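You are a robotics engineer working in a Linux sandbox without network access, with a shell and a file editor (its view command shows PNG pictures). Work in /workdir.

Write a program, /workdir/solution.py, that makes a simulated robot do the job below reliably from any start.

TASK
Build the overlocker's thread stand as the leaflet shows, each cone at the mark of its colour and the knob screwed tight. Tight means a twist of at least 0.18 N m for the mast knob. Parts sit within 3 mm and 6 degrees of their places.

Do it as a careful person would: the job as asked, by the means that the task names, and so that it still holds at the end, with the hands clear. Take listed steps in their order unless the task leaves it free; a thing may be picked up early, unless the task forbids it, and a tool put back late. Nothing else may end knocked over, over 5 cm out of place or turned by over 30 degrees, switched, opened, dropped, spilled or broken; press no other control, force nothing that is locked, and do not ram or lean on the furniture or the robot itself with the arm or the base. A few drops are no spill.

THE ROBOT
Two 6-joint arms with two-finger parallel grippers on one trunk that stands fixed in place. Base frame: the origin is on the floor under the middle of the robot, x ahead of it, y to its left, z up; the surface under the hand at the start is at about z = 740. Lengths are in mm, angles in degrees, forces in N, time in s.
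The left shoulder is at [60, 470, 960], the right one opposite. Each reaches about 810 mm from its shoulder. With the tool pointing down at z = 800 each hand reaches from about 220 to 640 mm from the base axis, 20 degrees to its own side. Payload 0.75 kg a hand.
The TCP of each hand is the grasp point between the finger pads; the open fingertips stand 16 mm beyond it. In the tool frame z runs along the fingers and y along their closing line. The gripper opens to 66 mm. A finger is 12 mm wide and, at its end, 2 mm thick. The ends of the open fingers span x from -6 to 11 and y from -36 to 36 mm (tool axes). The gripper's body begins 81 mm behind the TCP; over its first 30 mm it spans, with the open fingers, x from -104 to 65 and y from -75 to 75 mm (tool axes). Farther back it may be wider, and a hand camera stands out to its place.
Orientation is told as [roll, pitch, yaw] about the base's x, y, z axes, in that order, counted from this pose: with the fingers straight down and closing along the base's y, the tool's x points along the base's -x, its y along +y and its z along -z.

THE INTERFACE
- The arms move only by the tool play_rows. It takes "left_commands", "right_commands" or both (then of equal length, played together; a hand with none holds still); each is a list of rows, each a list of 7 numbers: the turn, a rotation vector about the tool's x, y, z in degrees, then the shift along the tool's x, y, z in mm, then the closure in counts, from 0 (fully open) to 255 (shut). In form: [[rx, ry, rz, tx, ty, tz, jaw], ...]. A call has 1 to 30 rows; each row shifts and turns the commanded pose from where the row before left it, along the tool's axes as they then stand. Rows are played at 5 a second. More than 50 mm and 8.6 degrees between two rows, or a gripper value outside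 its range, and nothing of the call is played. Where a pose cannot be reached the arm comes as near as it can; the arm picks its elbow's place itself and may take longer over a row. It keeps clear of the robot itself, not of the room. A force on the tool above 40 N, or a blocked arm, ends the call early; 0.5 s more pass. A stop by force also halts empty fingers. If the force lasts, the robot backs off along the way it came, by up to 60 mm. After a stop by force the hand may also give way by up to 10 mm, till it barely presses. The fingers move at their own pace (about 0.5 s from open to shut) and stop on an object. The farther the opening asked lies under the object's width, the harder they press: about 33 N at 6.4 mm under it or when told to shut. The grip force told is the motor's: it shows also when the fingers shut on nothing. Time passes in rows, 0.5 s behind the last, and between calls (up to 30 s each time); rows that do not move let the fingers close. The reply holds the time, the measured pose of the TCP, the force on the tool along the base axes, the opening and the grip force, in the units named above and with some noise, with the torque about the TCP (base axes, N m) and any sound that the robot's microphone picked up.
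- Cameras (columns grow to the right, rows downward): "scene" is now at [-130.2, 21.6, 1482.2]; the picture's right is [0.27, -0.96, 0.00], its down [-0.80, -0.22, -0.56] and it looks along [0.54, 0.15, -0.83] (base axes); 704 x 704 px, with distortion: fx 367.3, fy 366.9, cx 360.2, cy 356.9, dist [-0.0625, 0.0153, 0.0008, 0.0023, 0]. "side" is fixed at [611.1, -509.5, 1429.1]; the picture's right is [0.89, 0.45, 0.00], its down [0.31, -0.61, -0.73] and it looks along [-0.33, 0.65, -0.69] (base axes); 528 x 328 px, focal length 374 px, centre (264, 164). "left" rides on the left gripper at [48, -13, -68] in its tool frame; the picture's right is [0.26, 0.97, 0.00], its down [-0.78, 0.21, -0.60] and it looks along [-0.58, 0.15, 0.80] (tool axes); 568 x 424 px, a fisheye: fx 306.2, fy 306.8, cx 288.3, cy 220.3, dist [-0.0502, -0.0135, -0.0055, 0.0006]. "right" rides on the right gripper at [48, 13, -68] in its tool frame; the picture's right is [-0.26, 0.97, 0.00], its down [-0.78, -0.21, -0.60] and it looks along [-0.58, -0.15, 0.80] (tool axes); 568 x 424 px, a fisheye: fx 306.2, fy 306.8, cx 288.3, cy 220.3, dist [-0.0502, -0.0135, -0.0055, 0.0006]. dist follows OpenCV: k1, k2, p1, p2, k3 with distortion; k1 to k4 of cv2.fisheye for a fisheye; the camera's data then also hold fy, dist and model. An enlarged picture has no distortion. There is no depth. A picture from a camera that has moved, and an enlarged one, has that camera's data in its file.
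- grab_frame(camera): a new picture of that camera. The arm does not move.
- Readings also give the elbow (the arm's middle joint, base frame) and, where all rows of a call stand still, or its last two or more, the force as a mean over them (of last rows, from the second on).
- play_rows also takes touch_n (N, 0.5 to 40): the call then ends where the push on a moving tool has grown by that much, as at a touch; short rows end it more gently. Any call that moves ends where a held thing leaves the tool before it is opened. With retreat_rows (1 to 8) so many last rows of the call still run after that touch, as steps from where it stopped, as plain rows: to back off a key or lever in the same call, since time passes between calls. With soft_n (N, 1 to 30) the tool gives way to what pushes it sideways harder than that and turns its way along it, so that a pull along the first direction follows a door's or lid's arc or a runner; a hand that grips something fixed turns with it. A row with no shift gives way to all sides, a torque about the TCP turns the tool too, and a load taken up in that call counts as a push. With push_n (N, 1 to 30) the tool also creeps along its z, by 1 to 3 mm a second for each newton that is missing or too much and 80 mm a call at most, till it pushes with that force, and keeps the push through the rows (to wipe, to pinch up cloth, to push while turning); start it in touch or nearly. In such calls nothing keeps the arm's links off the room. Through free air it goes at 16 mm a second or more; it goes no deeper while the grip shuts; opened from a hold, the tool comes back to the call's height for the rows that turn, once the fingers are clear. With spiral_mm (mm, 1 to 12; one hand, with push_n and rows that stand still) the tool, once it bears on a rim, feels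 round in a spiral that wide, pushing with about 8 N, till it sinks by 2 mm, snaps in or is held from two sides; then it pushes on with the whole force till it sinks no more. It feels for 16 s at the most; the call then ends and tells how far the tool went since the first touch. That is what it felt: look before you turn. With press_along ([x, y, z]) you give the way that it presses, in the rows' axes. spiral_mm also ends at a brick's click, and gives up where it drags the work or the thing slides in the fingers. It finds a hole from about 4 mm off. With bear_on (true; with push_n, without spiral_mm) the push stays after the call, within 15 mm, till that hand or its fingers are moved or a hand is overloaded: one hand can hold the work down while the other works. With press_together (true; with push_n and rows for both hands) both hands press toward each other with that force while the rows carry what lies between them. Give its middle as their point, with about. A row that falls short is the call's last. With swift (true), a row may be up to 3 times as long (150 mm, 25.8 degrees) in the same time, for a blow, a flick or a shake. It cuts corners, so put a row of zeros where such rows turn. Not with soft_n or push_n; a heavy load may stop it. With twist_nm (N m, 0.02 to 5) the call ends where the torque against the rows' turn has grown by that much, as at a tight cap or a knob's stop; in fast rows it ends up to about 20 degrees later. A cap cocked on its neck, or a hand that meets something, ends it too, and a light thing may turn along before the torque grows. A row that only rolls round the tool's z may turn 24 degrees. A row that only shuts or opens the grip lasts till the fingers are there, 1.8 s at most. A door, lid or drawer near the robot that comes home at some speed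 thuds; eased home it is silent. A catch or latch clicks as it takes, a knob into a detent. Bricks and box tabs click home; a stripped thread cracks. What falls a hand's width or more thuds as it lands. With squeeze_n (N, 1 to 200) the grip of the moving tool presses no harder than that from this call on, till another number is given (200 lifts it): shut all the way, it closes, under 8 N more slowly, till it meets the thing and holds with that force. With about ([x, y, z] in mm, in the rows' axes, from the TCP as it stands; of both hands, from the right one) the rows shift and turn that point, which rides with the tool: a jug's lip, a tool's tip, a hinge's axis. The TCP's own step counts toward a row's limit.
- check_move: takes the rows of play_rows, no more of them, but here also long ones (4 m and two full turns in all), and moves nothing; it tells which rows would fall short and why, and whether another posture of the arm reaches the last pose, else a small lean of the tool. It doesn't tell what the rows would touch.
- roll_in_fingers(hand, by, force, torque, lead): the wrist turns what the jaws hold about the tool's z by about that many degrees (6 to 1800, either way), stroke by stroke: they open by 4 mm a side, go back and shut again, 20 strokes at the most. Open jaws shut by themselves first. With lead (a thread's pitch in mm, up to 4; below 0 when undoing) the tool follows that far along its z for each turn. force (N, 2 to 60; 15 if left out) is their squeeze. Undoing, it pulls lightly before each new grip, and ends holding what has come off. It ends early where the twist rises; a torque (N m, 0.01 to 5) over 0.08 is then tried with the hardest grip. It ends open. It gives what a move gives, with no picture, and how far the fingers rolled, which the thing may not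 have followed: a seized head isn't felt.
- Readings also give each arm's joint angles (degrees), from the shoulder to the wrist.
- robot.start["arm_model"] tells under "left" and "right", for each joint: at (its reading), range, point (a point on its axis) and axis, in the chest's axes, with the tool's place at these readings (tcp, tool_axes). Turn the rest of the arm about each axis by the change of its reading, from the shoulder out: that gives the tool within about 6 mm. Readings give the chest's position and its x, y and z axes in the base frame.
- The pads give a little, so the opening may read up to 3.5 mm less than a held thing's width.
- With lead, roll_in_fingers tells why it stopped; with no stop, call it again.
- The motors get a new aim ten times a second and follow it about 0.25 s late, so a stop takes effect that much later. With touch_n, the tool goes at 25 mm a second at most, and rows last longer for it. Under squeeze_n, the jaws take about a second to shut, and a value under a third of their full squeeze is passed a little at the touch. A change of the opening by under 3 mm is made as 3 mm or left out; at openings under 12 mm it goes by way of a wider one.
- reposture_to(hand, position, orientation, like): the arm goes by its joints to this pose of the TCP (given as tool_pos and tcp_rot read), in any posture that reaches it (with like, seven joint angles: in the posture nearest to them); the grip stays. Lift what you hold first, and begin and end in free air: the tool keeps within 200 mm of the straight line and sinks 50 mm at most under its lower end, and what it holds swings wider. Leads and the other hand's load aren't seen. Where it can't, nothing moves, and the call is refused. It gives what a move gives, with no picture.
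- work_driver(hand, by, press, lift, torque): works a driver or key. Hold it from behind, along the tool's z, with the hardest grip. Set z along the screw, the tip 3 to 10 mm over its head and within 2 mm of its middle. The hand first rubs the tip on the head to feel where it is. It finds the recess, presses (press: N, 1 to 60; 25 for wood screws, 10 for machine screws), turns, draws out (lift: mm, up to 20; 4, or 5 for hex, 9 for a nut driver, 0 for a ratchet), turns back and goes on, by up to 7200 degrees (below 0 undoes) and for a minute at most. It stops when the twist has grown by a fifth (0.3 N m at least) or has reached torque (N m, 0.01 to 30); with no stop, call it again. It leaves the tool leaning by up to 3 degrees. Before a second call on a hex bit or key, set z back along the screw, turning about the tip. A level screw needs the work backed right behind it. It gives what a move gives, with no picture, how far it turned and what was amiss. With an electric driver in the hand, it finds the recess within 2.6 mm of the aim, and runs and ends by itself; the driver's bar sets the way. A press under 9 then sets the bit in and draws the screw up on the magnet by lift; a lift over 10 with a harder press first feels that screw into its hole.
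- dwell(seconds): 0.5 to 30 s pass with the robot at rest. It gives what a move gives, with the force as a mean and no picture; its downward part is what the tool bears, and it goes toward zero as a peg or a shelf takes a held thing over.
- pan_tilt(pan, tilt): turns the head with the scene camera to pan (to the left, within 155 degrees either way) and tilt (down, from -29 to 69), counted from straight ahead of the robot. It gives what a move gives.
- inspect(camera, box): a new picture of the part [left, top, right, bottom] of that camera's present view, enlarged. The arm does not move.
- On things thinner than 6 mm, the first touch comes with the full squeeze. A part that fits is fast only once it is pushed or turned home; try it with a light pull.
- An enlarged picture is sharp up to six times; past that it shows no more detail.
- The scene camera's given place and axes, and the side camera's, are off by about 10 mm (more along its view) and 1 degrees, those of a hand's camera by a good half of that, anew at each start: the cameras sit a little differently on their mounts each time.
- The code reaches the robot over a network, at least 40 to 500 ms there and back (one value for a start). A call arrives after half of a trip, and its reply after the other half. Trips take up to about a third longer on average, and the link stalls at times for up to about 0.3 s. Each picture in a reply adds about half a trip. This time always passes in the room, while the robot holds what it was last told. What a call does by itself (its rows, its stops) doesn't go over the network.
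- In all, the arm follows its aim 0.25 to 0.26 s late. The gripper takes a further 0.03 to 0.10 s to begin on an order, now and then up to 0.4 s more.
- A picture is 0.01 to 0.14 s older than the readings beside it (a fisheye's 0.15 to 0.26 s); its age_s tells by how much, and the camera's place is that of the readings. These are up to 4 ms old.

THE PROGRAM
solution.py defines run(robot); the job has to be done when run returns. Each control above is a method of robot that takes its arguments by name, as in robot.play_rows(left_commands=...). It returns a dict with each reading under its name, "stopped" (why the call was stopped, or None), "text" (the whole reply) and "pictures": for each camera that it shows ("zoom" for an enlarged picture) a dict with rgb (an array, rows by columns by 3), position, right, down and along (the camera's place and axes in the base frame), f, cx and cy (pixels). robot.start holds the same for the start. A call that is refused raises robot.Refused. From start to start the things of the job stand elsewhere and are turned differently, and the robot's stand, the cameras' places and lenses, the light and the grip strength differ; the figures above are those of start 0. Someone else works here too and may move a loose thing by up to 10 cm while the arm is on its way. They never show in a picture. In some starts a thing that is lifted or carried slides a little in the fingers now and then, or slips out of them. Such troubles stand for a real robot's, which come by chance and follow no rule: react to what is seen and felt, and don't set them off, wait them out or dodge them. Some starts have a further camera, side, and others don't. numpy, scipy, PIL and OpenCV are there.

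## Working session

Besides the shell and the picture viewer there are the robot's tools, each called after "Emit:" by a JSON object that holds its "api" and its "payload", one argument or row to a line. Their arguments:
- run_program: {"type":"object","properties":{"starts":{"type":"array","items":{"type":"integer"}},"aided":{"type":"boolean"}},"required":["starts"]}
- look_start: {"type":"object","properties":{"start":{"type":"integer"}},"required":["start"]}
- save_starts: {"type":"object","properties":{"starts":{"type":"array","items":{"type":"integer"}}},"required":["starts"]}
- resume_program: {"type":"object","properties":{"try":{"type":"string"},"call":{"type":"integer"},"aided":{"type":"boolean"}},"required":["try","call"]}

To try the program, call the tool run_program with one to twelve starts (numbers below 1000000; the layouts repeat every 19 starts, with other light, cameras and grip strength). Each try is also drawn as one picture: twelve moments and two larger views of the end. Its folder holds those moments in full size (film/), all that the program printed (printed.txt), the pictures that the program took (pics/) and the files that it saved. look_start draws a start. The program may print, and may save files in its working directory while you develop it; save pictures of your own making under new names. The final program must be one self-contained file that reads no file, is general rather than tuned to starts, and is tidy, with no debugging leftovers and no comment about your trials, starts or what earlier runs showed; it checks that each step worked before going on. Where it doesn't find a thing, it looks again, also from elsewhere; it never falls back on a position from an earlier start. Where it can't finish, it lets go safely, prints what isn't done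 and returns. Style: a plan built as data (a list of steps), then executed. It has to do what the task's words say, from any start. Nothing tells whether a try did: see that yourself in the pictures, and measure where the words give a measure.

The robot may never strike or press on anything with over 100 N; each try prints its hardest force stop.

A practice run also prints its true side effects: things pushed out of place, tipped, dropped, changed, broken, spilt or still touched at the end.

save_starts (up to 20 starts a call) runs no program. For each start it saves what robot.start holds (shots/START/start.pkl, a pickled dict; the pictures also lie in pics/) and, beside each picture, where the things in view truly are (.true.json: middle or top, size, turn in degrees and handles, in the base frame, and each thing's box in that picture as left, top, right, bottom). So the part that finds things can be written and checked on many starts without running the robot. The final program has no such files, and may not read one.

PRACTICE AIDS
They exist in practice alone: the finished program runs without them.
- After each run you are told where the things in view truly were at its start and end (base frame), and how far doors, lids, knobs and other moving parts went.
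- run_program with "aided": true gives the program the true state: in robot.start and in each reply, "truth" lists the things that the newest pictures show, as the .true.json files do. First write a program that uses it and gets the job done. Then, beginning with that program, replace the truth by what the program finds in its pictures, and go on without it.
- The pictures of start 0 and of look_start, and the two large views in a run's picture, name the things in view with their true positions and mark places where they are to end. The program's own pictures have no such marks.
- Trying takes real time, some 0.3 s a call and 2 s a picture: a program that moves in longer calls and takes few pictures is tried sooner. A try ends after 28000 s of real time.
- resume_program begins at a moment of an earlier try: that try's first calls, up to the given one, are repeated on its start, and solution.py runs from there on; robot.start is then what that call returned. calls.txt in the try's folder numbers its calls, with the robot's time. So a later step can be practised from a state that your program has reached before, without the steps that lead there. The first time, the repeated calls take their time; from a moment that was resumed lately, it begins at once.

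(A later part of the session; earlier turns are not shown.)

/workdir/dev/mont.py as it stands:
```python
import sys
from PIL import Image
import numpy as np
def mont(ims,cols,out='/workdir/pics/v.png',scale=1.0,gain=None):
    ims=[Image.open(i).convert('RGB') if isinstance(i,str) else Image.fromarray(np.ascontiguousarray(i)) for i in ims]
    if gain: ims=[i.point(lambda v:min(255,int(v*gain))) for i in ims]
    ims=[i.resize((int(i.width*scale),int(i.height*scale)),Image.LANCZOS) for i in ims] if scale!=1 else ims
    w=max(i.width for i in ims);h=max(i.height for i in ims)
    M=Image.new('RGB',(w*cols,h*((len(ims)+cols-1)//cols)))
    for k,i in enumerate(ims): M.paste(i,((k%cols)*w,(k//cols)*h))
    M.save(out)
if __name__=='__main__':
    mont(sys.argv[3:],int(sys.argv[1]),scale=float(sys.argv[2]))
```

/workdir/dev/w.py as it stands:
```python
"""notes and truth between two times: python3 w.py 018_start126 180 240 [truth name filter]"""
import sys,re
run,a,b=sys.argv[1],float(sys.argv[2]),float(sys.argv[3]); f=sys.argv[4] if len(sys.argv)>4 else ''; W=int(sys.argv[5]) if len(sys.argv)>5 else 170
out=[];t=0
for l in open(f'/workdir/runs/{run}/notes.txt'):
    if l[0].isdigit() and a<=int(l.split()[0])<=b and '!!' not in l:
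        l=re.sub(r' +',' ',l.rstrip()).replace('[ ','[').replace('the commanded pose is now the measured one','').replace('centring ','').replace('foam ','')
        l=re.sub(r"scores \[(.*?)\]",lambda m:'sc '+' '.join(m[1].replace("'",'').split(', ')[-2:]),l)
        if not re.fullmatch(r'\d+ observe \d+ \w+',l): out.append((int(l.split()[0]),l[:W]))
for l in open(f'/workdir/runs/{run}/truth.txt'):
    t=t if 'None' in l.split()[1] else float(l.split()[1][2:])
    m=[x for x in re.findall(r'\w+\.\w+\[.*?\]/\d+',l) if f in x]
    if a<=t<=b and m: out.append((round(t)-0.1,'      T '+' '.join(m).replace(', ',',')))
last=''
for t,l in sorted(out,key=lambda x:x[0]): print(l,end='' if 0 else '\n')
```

```bash
cd /workdir/dev; python3 w.py 032_start221 715 956 mast | cut -c1-220 | head -120; ls ../runs/032_start221/ov | head -40
```

```text
      T squ.mast[407,205,869]/0
720 observe 1 left target [0. 0.5 -0. -0. 0.1 0.1]
722 slide 20 by 57 err [-2.8 1.5 -0.8] q [3 2 -1 0 8 8] F [0 -3 6]
723 slide 30 by 5 err [0.2 0.4 -0.3] q [-2 0 0 2 0 -4] F [0 -2 6]
725 slide 5 by 10 err [-0.6 0.1 -0.7] q [3 2 -1 -6 2 7] F [1 0 5]
727 picked True guide bar w 19.30 grip 33.20
728 slide 12 by 35 err [-0.4 0. -0.6] q [0 2 -1 2 1 -4] F [0 0 -10]
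732 measure 2 guide bar w 19.30 moved [-0.1 -0.3 -0.1 -0.1 -0.3 -0.1] sc 1.00/93 0.88/68 stand 0.88/68 [-0.5 -0.5 -1. ] at [0.1 0. 230.9]
734 slide 6 by 11 err [1.3 -0.1 1.1] q [-2 -1 -1 2 -2 -4] F [1 0 6]
735 slide 6 by 4 err [0. -1. 0.4] q [1 1 -3 0 1 -1] F [2 -1 5]
736 slide 30 by 2 err [0.2 0.7 0.2] q [-1 1 -1 1 2 1] F [12 -11 3]
      T squ.mast[408,204,869]/1
738 slide 3 by 20 err [1.8 -0.3 5.5] q [-1 -5 -3 0 -1 -2] F [11 -8 19]
738 measure 3 guide bar w 19.30 moved [-0. -0. -0. -0. -0. 0.] sc 1.00/93 0.83/63 stand 0.83/63 [0.4 0.5 3.2] at [3. -3.6 199.8]
740 slide 8 by 25 err [0.8 -0.2 -1.7] q [0 4 -3 -1 2 -1] F [2 -2 -8]
741 slide 15 by 32 err [0.1 -0.6 -2.2] q [1 2 2 -1 -3 1] F [15 -11 2]
744 slide 15 by 32 err [1.3 0.3 1. ] q [-1 -1 0 0 -2 -1] F [-14 10 -6]
744 look_past 4 lean [0.1 0.3 0. ] 0.95/38
745 measure 5 guide bar w 19.30 moved [-0. 0. 0. -0. -0. -0.] sc 1.00/93 0.81/64 stand 0.81/64 [0.1 1.2 -0.4] at [4.1 -3.8 226.8]
746 slide 6 by 7 err [-0.9 0.9 0.3] q [0 -1 0 -2 3 -1] F [0 -1 5]
747 slide 6 by 4 err [-0.6 0.1 0.5] q [0 1 -2 0 4 0] F [0 0 5]
748 slide 30 by 2 err [-0.7 0.9 -1.5] q [-1 -1 4 1 -1 1] F [14 -11 2]
749 slide 30 by 2 err [0.1 -0.4 0.5] q [0 -1 1 1 -2 0] F [-12 9 -5]
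751 slide 3 by 21 err [2.7 -2.7 16.6] q [1 -14 -11 0 1 -1] F [2 -1 21]
751 measure 6 guide bar w 19.30 moved [-0. -0. 0. 0. 0. 0.] sc 0.99/93 0.84/62 stand 0.84/62 [-0.3 0.3 -0.9] at [5.7 -5.4 212.6]
753 slide 8 by 12 err [1. 0.5 1. ] q [-2 2 -4 1 4 -1] F [1 -1 -8]
754 slide 15 by 32 err [0.9 -2.6 -0.4] q [2 5 -6 -1 2 1] F [14 -12 2]
757 slide 15 by 32 err [-0.1 1.2 2. ] q [-1 -4 1 0 0 -1] F [-14 10 -6]
757 look_past 7 lean [2. -0.5 0. ] 0.92/24
758 measure 8 guide bar w 19.30 moved [-0. 0. 0. 0. 0. -0.] sc 1.00/93 0.86/64 stand 0.86/64 [0.1 -0.1 0.2] at [6. -3.9 228. ]
759 slide 6 by 14 err [0.4 0.3 -1.3] q [-1 3 -1 1 2 -2] F [11 -10 0]
760 slide 6 by 2 err [-0.7 0.5 -1.4] q [0 -2 6 0 -5 -1] F [9 -7 -1]
761 slide 30 by 1 err [-0.3 0.2 3. ] q [0 -2 -2 0 3 3] F [-12 10 -5]
762 slide 30 by 3 err [-0.4 -0.5 0.4] q [1 0 0 0 0 -1] F [1 -1 4]
764 slide 3 by 20 err [3.4 -2.9 15.3] q [0 -13 -10 0 -1 -1] F [9 -8 26]
764 measure 9 guide bar w 19.30 moved [-0. -0. 0. -0. 0. -0.2] sc 1.00/94 0.83/65 stand 0.83/65 [-0.1 0.4 -0.7] at [0.9 0.2 212.1]
766 slide 8 by 13 err [1.6 0.5 0.6] q [-1 2 -4 -1 2 -2] F [-2 1 -8]
767 slide 15 by 32 err [1.7 -0.5 -2.2] q [-1 5 -3 1 0 0] F [14 -10 2]
770 slide 15 by 30 err [-0.4 -1.1 0.8] q [1 0 -1 0 0 1] F [-12 9 -5]
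770 look_past 10 lean [0.1 1. 0. ] 1.00/32
771 measure 11 guide bar w 19.30 moved [-0. 0. 0. -0. 0. -0.] sc 1.00/94 0.79/62 stand 0.79/62 [0.2 -0.3 -0.5] at [2.4 -0.9 226.9]
772 slide 6 by 9 err [-0.4 1. 1.4] q [-1 -3 2 1 -1 -2] F [0 0 2]
773 slide 6 by 4 err [-0.6 1. 1. ] q [1 -2 1 -2 2 -1] F [2 0 6]
774 slide 30 by 2 err [-0.6 0.2 -0.7] q [1 1 0 -1 2 1] F [-3 2 2]
      T squ.mast[409,203,869]/2
776 slide 3 by 19 err [3.9 -2.7 15.8] q [0 -13 -11 -2 -1 1] F [9 -8 25]
776 measure 12 guide bar w 19.30 moved [-0. -0. 0. -0. 0. 0.] sc 1.00/94 0.84/63 stand 0.84/63 [-0.1 -0.1 -0.5] at [2.1 -0.8 212. ]
778 slide 8 by 13 err [1.1 -0.1 -0.5] q [-1 2 -2 1 0 -2] F [0 0 -9]
779 slide 15 by 32 err [1.4 0.4 -2. ] q [-1 2 1 -1 -2 -1] F [14 -13 2]
782 slide 15 by 31 err [-1.8 -0.8 1.9] q [2 -4 2 0 -1 2] F [-12 10 -7]
782 look_past 13 lean [0.5 0.5 0. ] 0.97/32
782 measure 14 guide bar w 19.30 moved [-0. 0. 0. -0. -0. 0.] sc 1.00/94 0.81/64 stand 0.81/64 [0.2 0.1 0.2] at [1. -2.5 226.7]
784 slide 6 by 9 err [0.7 0.4 2. ] q [-1 -2 -1 0 0 0] F [-10 8 -4]
785 slide 6 by 5 err [-1.8 -0.3 -0.5] q [2 -1 3 0 0 -2] F [0 0 6]
786 slide 30 by 2 err [1.3 0.9 -0.3] q [-2 1 -1 -1 0 2] F [-12 8 -5]
787 slide 30 by 2 err [0.2 -0.6 -0.2] q [0 1 -1 1 0 0] F [3 -1 -5]
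      T squ.mast[407,204,869]/1
789 slide 3 by 20 err [2.2 -2.5 5. ] q [0 1 -11 2 4 -1] F [8 -6 16]
789 measure 15 guide bar w 19.30 moved [-0. 0. 0. 0. -0. -0.] sc 1.00/93 0.80/71 stand 0.80/71 [0.1 0.2 2.6] at [0.2 -0.7 200.3]
791 slide 8 by 25 err [1.7 -0.3 -3.5] q [-1 7 -4 -1 1 -1] F [1 0 -9]
792 slide 15 by 32 err [2.2 -1.1 -1.9] q [0 5 -4 -1 -1 0] F [14 -11 2]
795 slide 15 by 31 err [0.4 1.2 2.1] q [-2 -2 -1 0 2 -2] F [-14 9 -6]
795 look_past 16 lean [0. 0.3 0. ] 0.88/43
796 measure 17 guide bar w 19.30 moved [-0. 0. -0. -0. -0. -0.] sc 1.00/93 0.89/61 stand 0.89/61 [0.2 -1.2 -0.7] at [1.9 -0.1 225.1]
797 slide 6 by 7 err [0.1 -0.5 -2.2] q [0 4 -1 1 1 2] F [15 -11 2]
798 slide 6 by 1 err [0.1 -0.2 -1.1] q [0 2 -1 0 2 -2] F [16 -11 2]
      T squ.mast[409,204,869]/1
800 slide 3 by 20 err [2.5 -2.5 15.8] q [1 -14 -9 -2 0 -2] F [9 -7 24]
800 measure 18 guide bar w 19.30 moved [-0. -0. 0. -0. 0. -0.] sc 1.00/93 0.86/63 stand 0.86/63 [-0.1 0.4 -0.7] at [0.7 -1.9 212. ]
802 slide 8 by 13 err [-1.2 -0.6 -0.7] q [2 -2 4 -1 -3 1] F [3 1 -9]
803 slide 15 by 32 err [-0.7 -0.4 -1.4] q [1 0 2 -1 -2 2] F [14 -10 1]
806 slide 15 by 33 err [-0.3 0.7 1.8] q [-1 -4 2 0 -1 -1] F [-13 9 -7]
806 look_past 19 lean [-0.1 0.6 0. ] 0.88/56
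807 measure 20 guide bar w 19.30 moved [-0. 0. -0. 0. 0. -0.] sc 1.00/93 0.86/65 stand 0.86/65 [-0.2 0.2 0.2] at [-0.8 -2.7 226.5]
808 slide 6 by 9 err [0.1 -1.1 2.2] q [0 -3 0 1 -3 -4] F [-11 8 -4]
809 slide 6 by 5 err [0.3 1.4 0.9] q [-1 -1 -1 -1 2 -3] F [0 -1 3]
810 slide 30 by 2 err [-1.3 -0.3 -1.4] q [1 1 1 0 1 3] F [2 -1 4]
811 slide 30 by 2 err [2.4 0.2 1.2] q [-2 1 -3 1 -1 -1] F [2 -2 -5]
812 slide 30 by 3 err [0.1 -0.3 1.7] q [1 0 -4 -1 4 2] F [11 -8 1]
814 slide 3 by 22 err [1.8 -2.2 15.7] q [1 -16 -7 1 -2 2] F [10 -8 26]
814 measure 21 guide bar w 19.30 moved [-0. -0. 0. -0. -0. -0.] sc 1.00/93 0.84/61 stand 0.84/61 [0.5 -0.1 -0.5] at [0.6 -0.1 212. ]
816 slide 8 by 13 err [0.6 0.6 -0.1] q [-1 1 -2 0 2 -2] F [1 -1 -7]
817 slide 15 by 32 err [0.1 0.7 -2.9] q [-1 2 3 0 -2 0] F [14 -12 2]
820 slide 15 by 33 err [-0.6 -1.1 -0.6] q [2 1 0 0 -1 3] F [-12 9 -6]
820 look_past 22 lean [0.1 0.3 0. ] 0.85/54
821 measure 23 guide bar w 19.30 moved [-0. 0. 0. 0. 0. -0.1] sc 1.00/93 0.82/61 stand 0.82/61 [0.5 -0.3 -0.4] at [1.1 -2. 225.7]
822 slide 6 by 8 err [0.5 0.1 -0.1] q [-1 2 -3 0 3 -2] F [-12 8 -5]
823 slide 6 by 3 err [1. -0.6 2. ] q [0 2 -7 -1 5 -2] F [13 -9 3]
824 slide 30 by 3 err [-0.2 -0.4 -2.3] q [1 0 5 0 -6 1] F [15 -12 2]
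825 slide 30 by 2 err [-0.8 0.2 -1.2] q [0 -1 3 1 -2 2] F [-6 5 -4]
826 slide 30 by 1 err [-0.5 0.1 1. ] q [0 -1 -1 1 2 1] F [-12 9 -6]
828 slide 3 by 21 err [2. -1.6 15.9] q [1 -16 -7 -1 -1 1] F [8 -7 24]
828 measure 24 guide bar w 19.30 moved [-0. -0. 0. 0. 0. -0.] sc 1.00/93 0.85/61 stand 0.85/61 [-0.3 0.4 -0.6] at [-0.8 -0.8 212. ]
830 slide 8 by 13 err [0. 0.8 -1.8] q [-1 1 2 1 -1 -1] F [2 -2 -8]
831 slide 15 by 32 err [-0.2 0.2 0. ] q [0 0 0 -1 1 -1] F [14 -11 2]
834 slide 15 by 33 err [-0.8 0.2 1.3] q [1 -3 2 -1 -1 1] F [-13 9 -6]
834 look_past 25 lean [0.3 0.1 0. ] 0.92/61
834 measure 26 guide bar w 19.30 moved [-0. 0. -0. 0. 0. -0.] sc 0.99/89 0.85/62 stand 0.85/62 [-0.4 0.5 0.5] at [-1.5 -0.8 225.8]
836 slide 6 by 7 err [0.1 0. 1.9] q [0 -1 -2 1 2 1] F [-14 9 -6]
837 slide 6 by 5 err [-0.7 -1. 0.7] q [3 0 -1 -2 2 1] F [1 0 5]
838 slide 30 by 2 err [-0.4 0.5 -1. ] q [-1 0 2 2 0 -3] F [4 -4 4]
      T squ.mast[410,203,869]/2
840 slide 3 by 19 err [4.7 -2.6 15.6] q [-1 -11 -13 0 0 0] F [9 -7 28]
840 measure 27 guide bar w 19.30 moved [-0. -0. 0. -0. -0. 0.] sc 1.00/93 0.83/63 stand 0.83/63 [0.1 -0. -0.5] at [2.7 0.1 212.1]
842 slide 8 by 13 err [0.7 0.1 -2.8] q [-1 2 3 1 -4 -1] F [1 -2 -9]
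843 slide 15 by 32 err [2.7 0.7 -2.2] q [-3 5 -2 0 -1 -3] F [15 -11 2]
845 slide 15 by 30 err [-0.8 -1.5 1.4] q [2 -1 -2 0 1 2] F [-12 9 -6]
845 look_past 28 lean [-0. -0. 0.] 0.95/19
846 measure 29 guide bar w 19.30 moved [-0. 0. 0. -0. -0. -0.] sc 1.00/93 0.83/65 stand 0.83/65 [-0.5 0.3 -0.5] at [3. -2.2 224.2]
848 slide 6 by 7 err [0.7 -0.5 1.6] q [0 -1 -2 0 -1 0] F [-12 10 -6]
849 slide 6 by 5 err [-1.1 0.5 -0.3] q [0 -1 2 0 1 0] F [1 -1 5]
850 slide 30 by 1 err [0.1 0.3 0.3] q [0 -1 0 -2 0 3] F [-8 7 -2]
852 slide 3 by 20 err [3.7 -2. 15.8] q [-1 -13 -11 0 0 -3] F [9 -7 26]
852 measure 30 guide bar w 19.30 moved [-0. -0. 0. -0. -0. 0.] sc 1.00/93 0.82/61 stand 0.82/61 [0.1 0.3 -0.8] at [1.3 -2.2 212.1]
853 slide 8 by 13 err [0.7 0.8 -1.8] q [-2 2 1 1 -1 -3] F [0 -1 -8]
855 slide 15 by 32 err [1.3 2. -2.5] q [-3 2 2 0 -1 -2] F [14 -11 1]
857 slide 15 by 31 err [0.1 0.1 2. ] q [-1 -1 -3 1 3 0] F [-13 9 -6]
857 look_past 31 lean [-0.1 0.2 0. ] 1.00/43
858 measure 32 guide bar w 19.30 moved [-0. 0. 0. -0. -0. -0.] sc 1.00/89 0.82/62 stand 0.82/62 [-0.3 0.2 -0.1] at [2.3 -2.2 225.8]
860 slide 6 by 10 err [0.6 -0.6 -0.3] q [0 -1 1 0 -4 -1] F [0 -1 3]
001.pkl
001_target.jpg
002.pkl
002_held.jpg
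003.pkl
003_held.jpg
004_past.jpg
005.pkl
005_held.jpg
006.pkl
006_held.jpg
007_past.jpg
008.pkl
008_held.jpg
009.pkl
009_held.jpg
010_past.jpg
011.pkl
011_held.jpg
012.pkl
012_held.jpg
013_past.jpg
014.pkl
014_held.jpg
015.pkl
015_held.jpg
016_past.jpg
017.pkl
017_held.jpg
018.pkl
018_held.jpg
019_past.jpg
020.pkl
020_held.jpg
021.pkl
021_held.jpg
022_past.jpg
023.pkl
023_held.jpg
024.pkl
```

```bash
cd /workdir; cat src/j_job.py
```

```text
# ---------------------------------------------------------------- the job

STROKE, SOCKET_PLAY = 160.0, 5.3
SNUG, TIGHT = 0.2, 0.3
CLEAR_OF_KNOB = 48.0
STOCK = [*CONES.values(), KNOBS, *[PADS] * 4, BARS, *[INSERTS] * 4, MASTS]

# Where a part is aimed, try after try, beside the place in which it is to be fitted.
SEARCH = [*np.zeros((3, 3)), *1.3 * ring(6)[[0, 3, 1, 4, 2, 5]], *2.4 * ring(6)]


@dataclass
class Step:
    """A part goes down by depth to its place, y along the stand and z over its base.

    It has found its way in once it is test deep, and is to end within slack of its place.
    """

    kind: Kind
    y: float
    z: float
    depth: float
    test: float = 8.0
    slack: float = 3.0


MAST_STEP, BAR_STEP = Step(MASTS, 0, 0, SOCKET_TOP), Step(BARS, 0, 190, 23, 17, 8)


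def plan_for(colours):
    """The leaflet's steps, for the colours of the marks at the spindles."""
    return ([Step(PADS, y, 0, SPINDLE_TOP) for y in SPINDLES]
            + [Step(INSERTS, y, PAD.height, SPINDLE_TOP - PAD.height) for y in SPINDLES]
            + [Step(CONES[colour], y, PAD.height, SPINDLE_TOP - PAD.height) for y, colour in zip(SPINDLES, colours)]
            + [MAST_STEP, BAR_STEP, Step(KNOBS, 0, 202, 11, 5.5)])


class Fitter(Handler):
    """Carries out the steps of the plan."""

    def __init__(self, cell):
        super().__init__(cell)
        self.mast, self.bar = [next(part for part in self.scene.parts if part.kind is kind) for kind in (MASTS, BARS)]
        self.lean, self.back_turn = np.zeros(3), SOCKET_PLAY + 3

    def place(self, step):
        return self.scene.base @ shift((0, step.y, step.z))

    def off_place(self, part, step):
        """Where a part is, seen from the step's place."""
        return (inv(self.place(step)) @ (part.holder.T @ part.held if part.holder else part.T))[:3, 3]

    def on_stud(self, part, step):
        x, y, z = self.off_place(part, step)
        return part.kind is KNOBS and np.hypot(x, y) < 9 and abs(z) < step.depth + 5

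    def advance(self, step):
        """Takes the step's part one leg on; True once it is in its place."""
        loose = self.cell.survey(step.kind)
        if self.on_stud(loose[0], step):
            return self.tighten(loose[0], step)
        leg = self.choose(loose, step)
        if not leg:
            self.drag(min(loose, key=lambda part: len(part.failed)))
            return False
        part, arm, hold, via = leg
        if not self.reach(arm, part, hold):
            return False
        self.take(arm, part, part.kind.squeeze)
        if part.kind is MASTS and via is None:
            self.measure(arm)
        self.lift(arm, step)
        part.failed = ()
        if via is not None:
            self.set_down(arm, via)
            return False
        self.mate(arm, step)
        if step.kind is KNOBS:
            arm.roll(STROKE, 15, twist_nm=SNUG)
            self.release(arm)
            return False
        self.seat(arm, self.lined_up(arm, self.place(step)))
        self.release(arm)
        return self.confirm(part, step, arm)

    def choose(self, loose, step):
        """One of the loose parts, and the arm, the hold and the stopover for its next leg; or None."""
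        for part in sorted(loose, key=lambda part: (size(self.off_place(part, step)[:2]) > 35,
                                                    size(part.middle - self.arms[0].shoulder))):
            leg = self.plan(part, self.place(step), step.depth + 14)
            if leg:
                return part, *leg
        return None

    def lift(self, arm, step):
        """Lifts the load off the table, or out of its place."""
        foot = self.off_place(arm.load, step)
        rise = step.depth + 14 - foot[2] if size(foot[:2]) < 20 else min(35, OVERHEAD - arm.T[2, 3])
        if rise > 0:
            self.carry(arm, shift(rise * Z) @ arm.T, 12, free=False)

    def aim(self, step):
        """The step's place, as it lies on a leaning mast."""
        return self.place(step) @ shift(self.lean)

    def mate(self, arm, step):
        """Starts the load in its place; where it catches it is lifted, measured and aimed anew, less its miss."""
        part = arm.load
        self.hover(arm, lambda: self.aim(step), step.depth + 14)
        before, allowance = part.held, np.zeros(3)
        for aside in SEARCH:
            if size(gap(before, part.held)[:3]) > 12:
                raise Setback(f"the {part.kind.name} has turned in the hand")
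            entered, foot = self.probe(arm, step, aside + allowance)
            if entered:
                return
            allowance = np.clip(allowance - np.clip((foot - aside) * (0.5, 0.5, 0), -1.2, 1.2), -2.5, 2.5)
            self.carry(arm, shift((step.depth + 12 - foot[2]) * Z) @ arm.T, 8, free=False)
            if part.kind is BARS:
                self.look_past(arm)
            arm.rest()
            self.measure(arm)
        raise Setback(f"the {part.kind.name} does not go in")

    def probe(self, arm, step, offset):
        """Lowers the load gently beside its place; gives whether it went in, and where its foot came to be."""
        def push(depth):
            self.carry(arm, shift(-depth * Z) @ mouth, 3, free=False)
            self.measure(arm)
            return (inv(self.aim(step)) @ arm.T @ arm.load.held)[:3, 2:].T

        mouth = shift(step.depth * Z) @ self.lined_up(arm, self.aim(step) @ shift(offset))
        for height in (7, 4):
            self.carry(arm, shift(height * Z) @ mouth, 6)
        if arm.settle(shift(3 * Z) @ mouth, 0.8, 3, arm.load.held[:3, 3], slack=3) > 4:
            raise Setback(f"the {arm.side} arm is held up")
        axis, foot = push(step.test)
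        if step.kind is PADS and foot[2] + size(foot[:2]) < step.depth - 2:
            axis, foot = push(step.test + 8)
        deep = step.depth - foot[2] > step.test + (2 if step.kind is PADS else -3)
        return deep and size(foot[:2]) < 5 and angle(axis, Z) < 12, foot

    def look_past(self, arm):
        """Moves the bar aside and back, to measure how far the mast under it has been pushed over in its socket."""
        above = arm.T
        self.carry(arm, shift(-32 * self.scene.stand[:3, 0]) @ above, 15)
        arm.rest()
        view = self.cell.picture(arm)
        self.cell.sight_stand(arm, view)
        self.cell.mask(arm, view, self.mast)
        upright = self.place(MAST_STEP)
        seen = max((fit([view], MAST.outline, upright @ pose(rot(tilt)), (1, 1, 3, 0.5, 0.5, 1), 8, noise=0.7)
                    for tilt in grid(span(1, 1), span(1, 1), (0,))), key=merit)
        self.lean = at(inv(upright) @ seen.T, 205 * Z) * (1, 1, 0) * seen.good(0.7)
        self.carry(arm, above, 15)

    def measure(self, arm):
        """Also measures, for the knob, how far the mast's top leans in the play of its socket."""
        view = super().measure(arm)
        if arm.load.kind is KNOBS:
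            seen = self.sight(arm, self.bar, self.place(BAR_STEP), view)
            self.lean = gap(self.place(BAR_STEP), seen.T)[3:] * (1, 1, 0) * seen.good(0.7)
        return view

    def tighten(self, knob, step):
        """Turns the knob down its thread, stroke by stroke, until it is down and stands up to a firm twist."""
        arm = min(self.arms, key=lambda arm: size(knob.middle - arm.shoulder))
        over = arm.ik(shift(28 * Z) @ self.place(step) @ KNOBS.grips[0], care=0)
        self.cell.move(arm, np.r_[over[:5], arm.joints[5]], CLEAR_OF_KNOB)
        arm.rest()
        resisted, restarts = False, 0
        for _ in range(18):
            self.locate_knob(arm, knob, step)
            if resisted and self.off_place(knob, step)[2] > 4 and restarts < 2:
                restarts += 1
                self.regrip(arm, knob, step, STROKE, 15)
                arm.roll(-STROKE, 15)
            else:
                self.regrip(arm, knob, step, -STROKE, 200 if resisted else 15)
                if resisted and "torque" in (arm.roll(70 - STROKE, 2, twist_nm=TIGHT) or ""):
                    return self.square_up(arm, step)
            resisted = arm.roll(STROKE, 15, twist_nm=SNUG)
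            arm.rest(CLEAR_OF_KNOB, 3)
            self.let_go(arm)
        raise Setback("it does not come tight")

    def locate_knob(self, arm, knob, step):
        seen = self.sight(arm, knob, self.place(step) @ shift(np.clip(self.off_place(knob, step)[2], 0, 6) * Z))
        if not seen.good(0.55, 12):
            knob.sure = 0
            raise Setback("it is not on its stud")
        knob.T = self.place(step) @ shift(np.clip(gap(self.place(step), seen.T)[3:], (-6, -6, 0), (6, 6, 7)))

    def regrip(self, arm, knob, step, turn, squeeze):
        """Turns the open fingers to the start of a stroke, and shuts them on the knob again."""
        arm.roll(turn, 23.5)
        upright = swing(arm.T[:3, 2], -Z) @ arm.T[:3, :3]
        for _ in range(3):
            if arm.settle(pose(upright, at(knob.T, KNOBS.grips[0][:3, 3])), 1.5, 3, slack=2) < 3:
                break
        self.take(arm, knob, squeeze)
        self.right_mast(arm, step, 1.8)

    def right_mast(self, arm, step, tolerance):
        """Sets the mast upright by the knob."""
        goal = self.place(step) @ shift(min(self.off_place(arm.load, step)[2], 6) * Z)
        arm.settle(self.lined_up(arm, goal), tolerance, 2, arm.load.held[:3, 3], slack=4, learn=False)

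    def square_up(self, arm, step):
        """Turns the mast back from the end of its play, so that it and the bar are about as little askew, and lets go."""
        knob = arm.load
        arm.roll(arm.q[5] * arm.sense - self.back_turn, 2)
        self.right_mast(arm, step, 0.9)
        self.release(arm)
        arm.rest()
        bar = self.sight(arm, self.bar, self.place(BAR_STEP))
        askew = gap(self.place(BAR_STEP), bar.T)[2] * bar.good()
        if abs(askew) > 4.5:
            self.back_turn = (SOCKET_PLAY + self.back_turn - askew) / 2
            return False
        return self.confirm(knob, step, arm)

    def sight(self, arm, part, T, view=None):
        """Fits a part that should sit on the stand at T, or on a leaning mast near it, to a picture."""
        if view is None:
            view = self.cell.picture(arm)
            self.cell.sight_stand(arm, view)
        self.cell.mask(arm, view, part)
        starts = [T @ pose(rot(turn * Z)) for turn in (range(-10, 7, 2) if part.kind is BARS else (0,))]
        if part.kind in (BARS, KNOBS):
            shifts = grid(span(7, 1), span(7, 1), (0,))
            T = max((best_shift(view, part.shape.outline, start, shifts, 2.5) for start in starts), key=merit).T
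        seen = fit([view], part.shape.outline, T, (2, 2, 3, 2, 2, 3), 10, noise=0.7)
        return seen if looks_like(view, self.cell.whites[arm], part.kind, seen.T) else Fit(T)

    def confirm(self, part, step, arm=None):
        """Looks, if need be from several sides, whether the part sits in its place."""
        tried = []
        for _ in range(3):
            arm = arm or self.cell.look_at(at(self.place(step), part.shape.middle), 240, tried)
            if arm:
                arm.rest()
                seen = self.sight(arm, part, self.place(step))
                off = gap(self.place(step), seen.T)
                part.sure = 2 * seen.good(0.7 if part.kind is MASTS else 0.6)
                part.placed = part.sure > 0 and size(off[3:5]) < step.slack and abs(off[5]) < 3 and size(off[:2]) < 5
                if part.sure:
                    part.T = self.place(step) if part.placed else seen.T
                if part.placed:
                    break
            arm = None
        return part.placed

    def recover(self, step):
        """Frees the hands after a setback; True if the step's part has come to sit in its place."""
        for arm in self.arms:
            arm.bias = np.zeros(6)
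            arm.rest()
            if not self.holds(arm):
                self.back_off(arm)
            elif self.on_stud(arm.load, step):
                self.release(arm)
            else:
                with suppress(Setback):
                    self.lift(arm, step)
                self.put_away(arm)
        lost = [part for part in self.scene.known() if part.kind is step.kind and not part.sure]
        return step.kind is not KNOBS and any(size(self.off_place(part, step)[:2]) < 20 and self.confirm(part, step)
                                              for part in lost)

    def perform(self, step):
        """Works at a step until its part is seen in its place."""
        action = self.advance
        for _ in range(20):
            try:
                if action(step):
                    return
                action = self.advance
            except Setback as setback:
                print(f"{step.kind.name}: {setback}")
                action = self.recover
        raise Setback(f"the {step.kind.name} could not be fitted")

    def clear_hands(self):
        """Lets go of whatever is still held, on the nearest ground, and takes both hands away."""
        for arm in self.arms:
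            with suppress(Setback):
                if self.holds(arm):
                    self.put_away(arm)
            with suppress(Setback):
                if self.holds(arm):
                    self.lower_until_touch(arm)
                    self.release(arm)
            with suppress(Setback):
                self.back_off(arm)
                self.cell.park(arm)


def run(robot):
    cell = Cell(robot)
    try:
        cell.prepare(STOCK)
    except Setback as setback:
        print(f"Nothing is built: {setback}.")
        return
    fitter, plan = Fitter(cell), plan_for(cell.scene.colours)
    try:
        while plan:
            fitter.perform(plan[0])
            plan.pop(0)
        print("The thread stand is built and its knob is tight.")
    except Setback as setback:
        print(f"Stopped: {setback}. Not fitted: {', '.join(step.kind.name for step in plan)}.")
    fitter.clear_hands()
```

```bash
cd /workdir/dev; python3 mont.py 2 1.0 ../runs/032_start221/ov/004_past.jpg ../runs/032_start221/ov/019_past.jpg ../runs/032_start221/ov/028_past.jpg ../runs/032_start221/ov/031_past.jpg; python3 w.py 032_start221 715 956 "mast\|base" | grep " T " | head -30; cat w.py
```

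```text
"""notes and truth between two times: python3 w.py 018_start126 180 240 [truth name filter]"""
import sys,re
run,a,b=sys.argv[1],float(sys.argv[2]),float(sys.argv[3]); f=sys.argv[4] if len(sys.argv)>4 else ''; W=int(sys.argv[5]) if len(sys.argv)>5 else 170
out=[];t=0
for l in open(f'/workdir/runs/{run}/notes.txt'):
    if l[0].isdigit() and a<=int(l.split()[0])<=b and '!!' not in l:
        l=re.sub(r' +',' ',l.rstrip()).replace('[ ','[').replace('the commanded pose is now the measured one','').replace('centring ','').replace('foam ','')
        l=re.sub(r"scores \[(.*?)\]",lambda m:'sc '+' '.join(m[1].replace("'",'').split(', ')[-2:]),l)
        if not re.fullmatch(r'\d+ observe \d+ \w+',l): out.append((int(l.split()[0]),l[:W]))
for l in open(f'/workdir/runs/{run}/truth.txt'):
    t=t if 'None' in l.split()[1] else float(l.split()[1][2:])
    m=[x for x in re.findall(r'\w+\.\w+\[.*?\]/\d+',l) if f in x]
    if a<=t<=b and m: out.append((round(t)-0.1,'      T '+' '.join(m).replace(', ',',')))
last=''
for t,l in sorted(out,key=lambda x:x[0]): print(l,end='' if 0 else '\n')
```

View /workdir/pics/v.png

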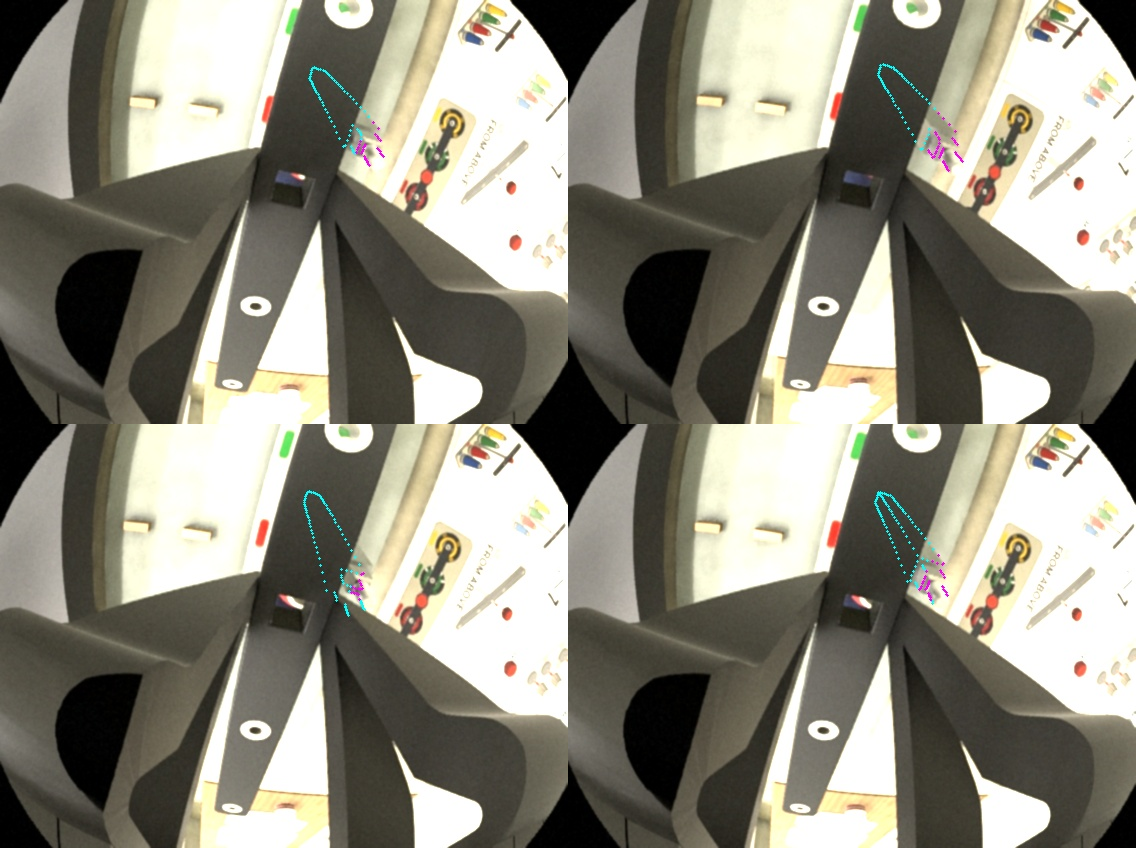

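```bash
cd /workdir/dev; python3 - <<'E'
from PIL import Image
import glob
fs=['004','007','019','028','031','043']
W=Image.new('RGB',(1200,800))
for i,f in enumerate(fs):
    im=Image.open(f'../runs/032_start221/ov/{f}_past.jpg').crop((315,105,405,195)).resize((400,400),Image.LANCZOS)
    W.paste(im,((i%3)*400,(i//3)*400))
W.save('../pics/v.png')
E
grep -n "base" ../runs/032_start221/truth.txt | cut -c1-600 | head -3; grep -n "MAST\b\|BAR\b" ../src/c_shapes.py ../src/g_parts.py | head -20
```

```text
4:#475 t=731.8 gui.bar[407, 204, 999]/1 sta.base[407, 205, 791]/0
../src/c_shapes.py:155:    return np.vstack([box_outline(eye, *BAR.boxes[0]), *eyelets])
../src/c_shapes.py:162:MAST = Prism([((0, 0, 96), (6, 6, 94)), ((0, 0, 201.5), (4, 4, 11.5))], mast_outline)
../src/c_shapes.py:163:BAR = Prism([((0, 0, 6), (10, 135, 6))], bar_outline)
../src/g_parts.py:58:MASTS = Kind("mast", MAST, ANY, (90,), grips([(148, 4), (128, 4)], (-60, -50, -70, -80, -90)),
../src/g_parts.py:61:BARS = Kind("guide bar", BAR, DARK, (0, 90), [ACROSS @ each for each in grips([(6, 4)], both(12, 24, 36))],
```

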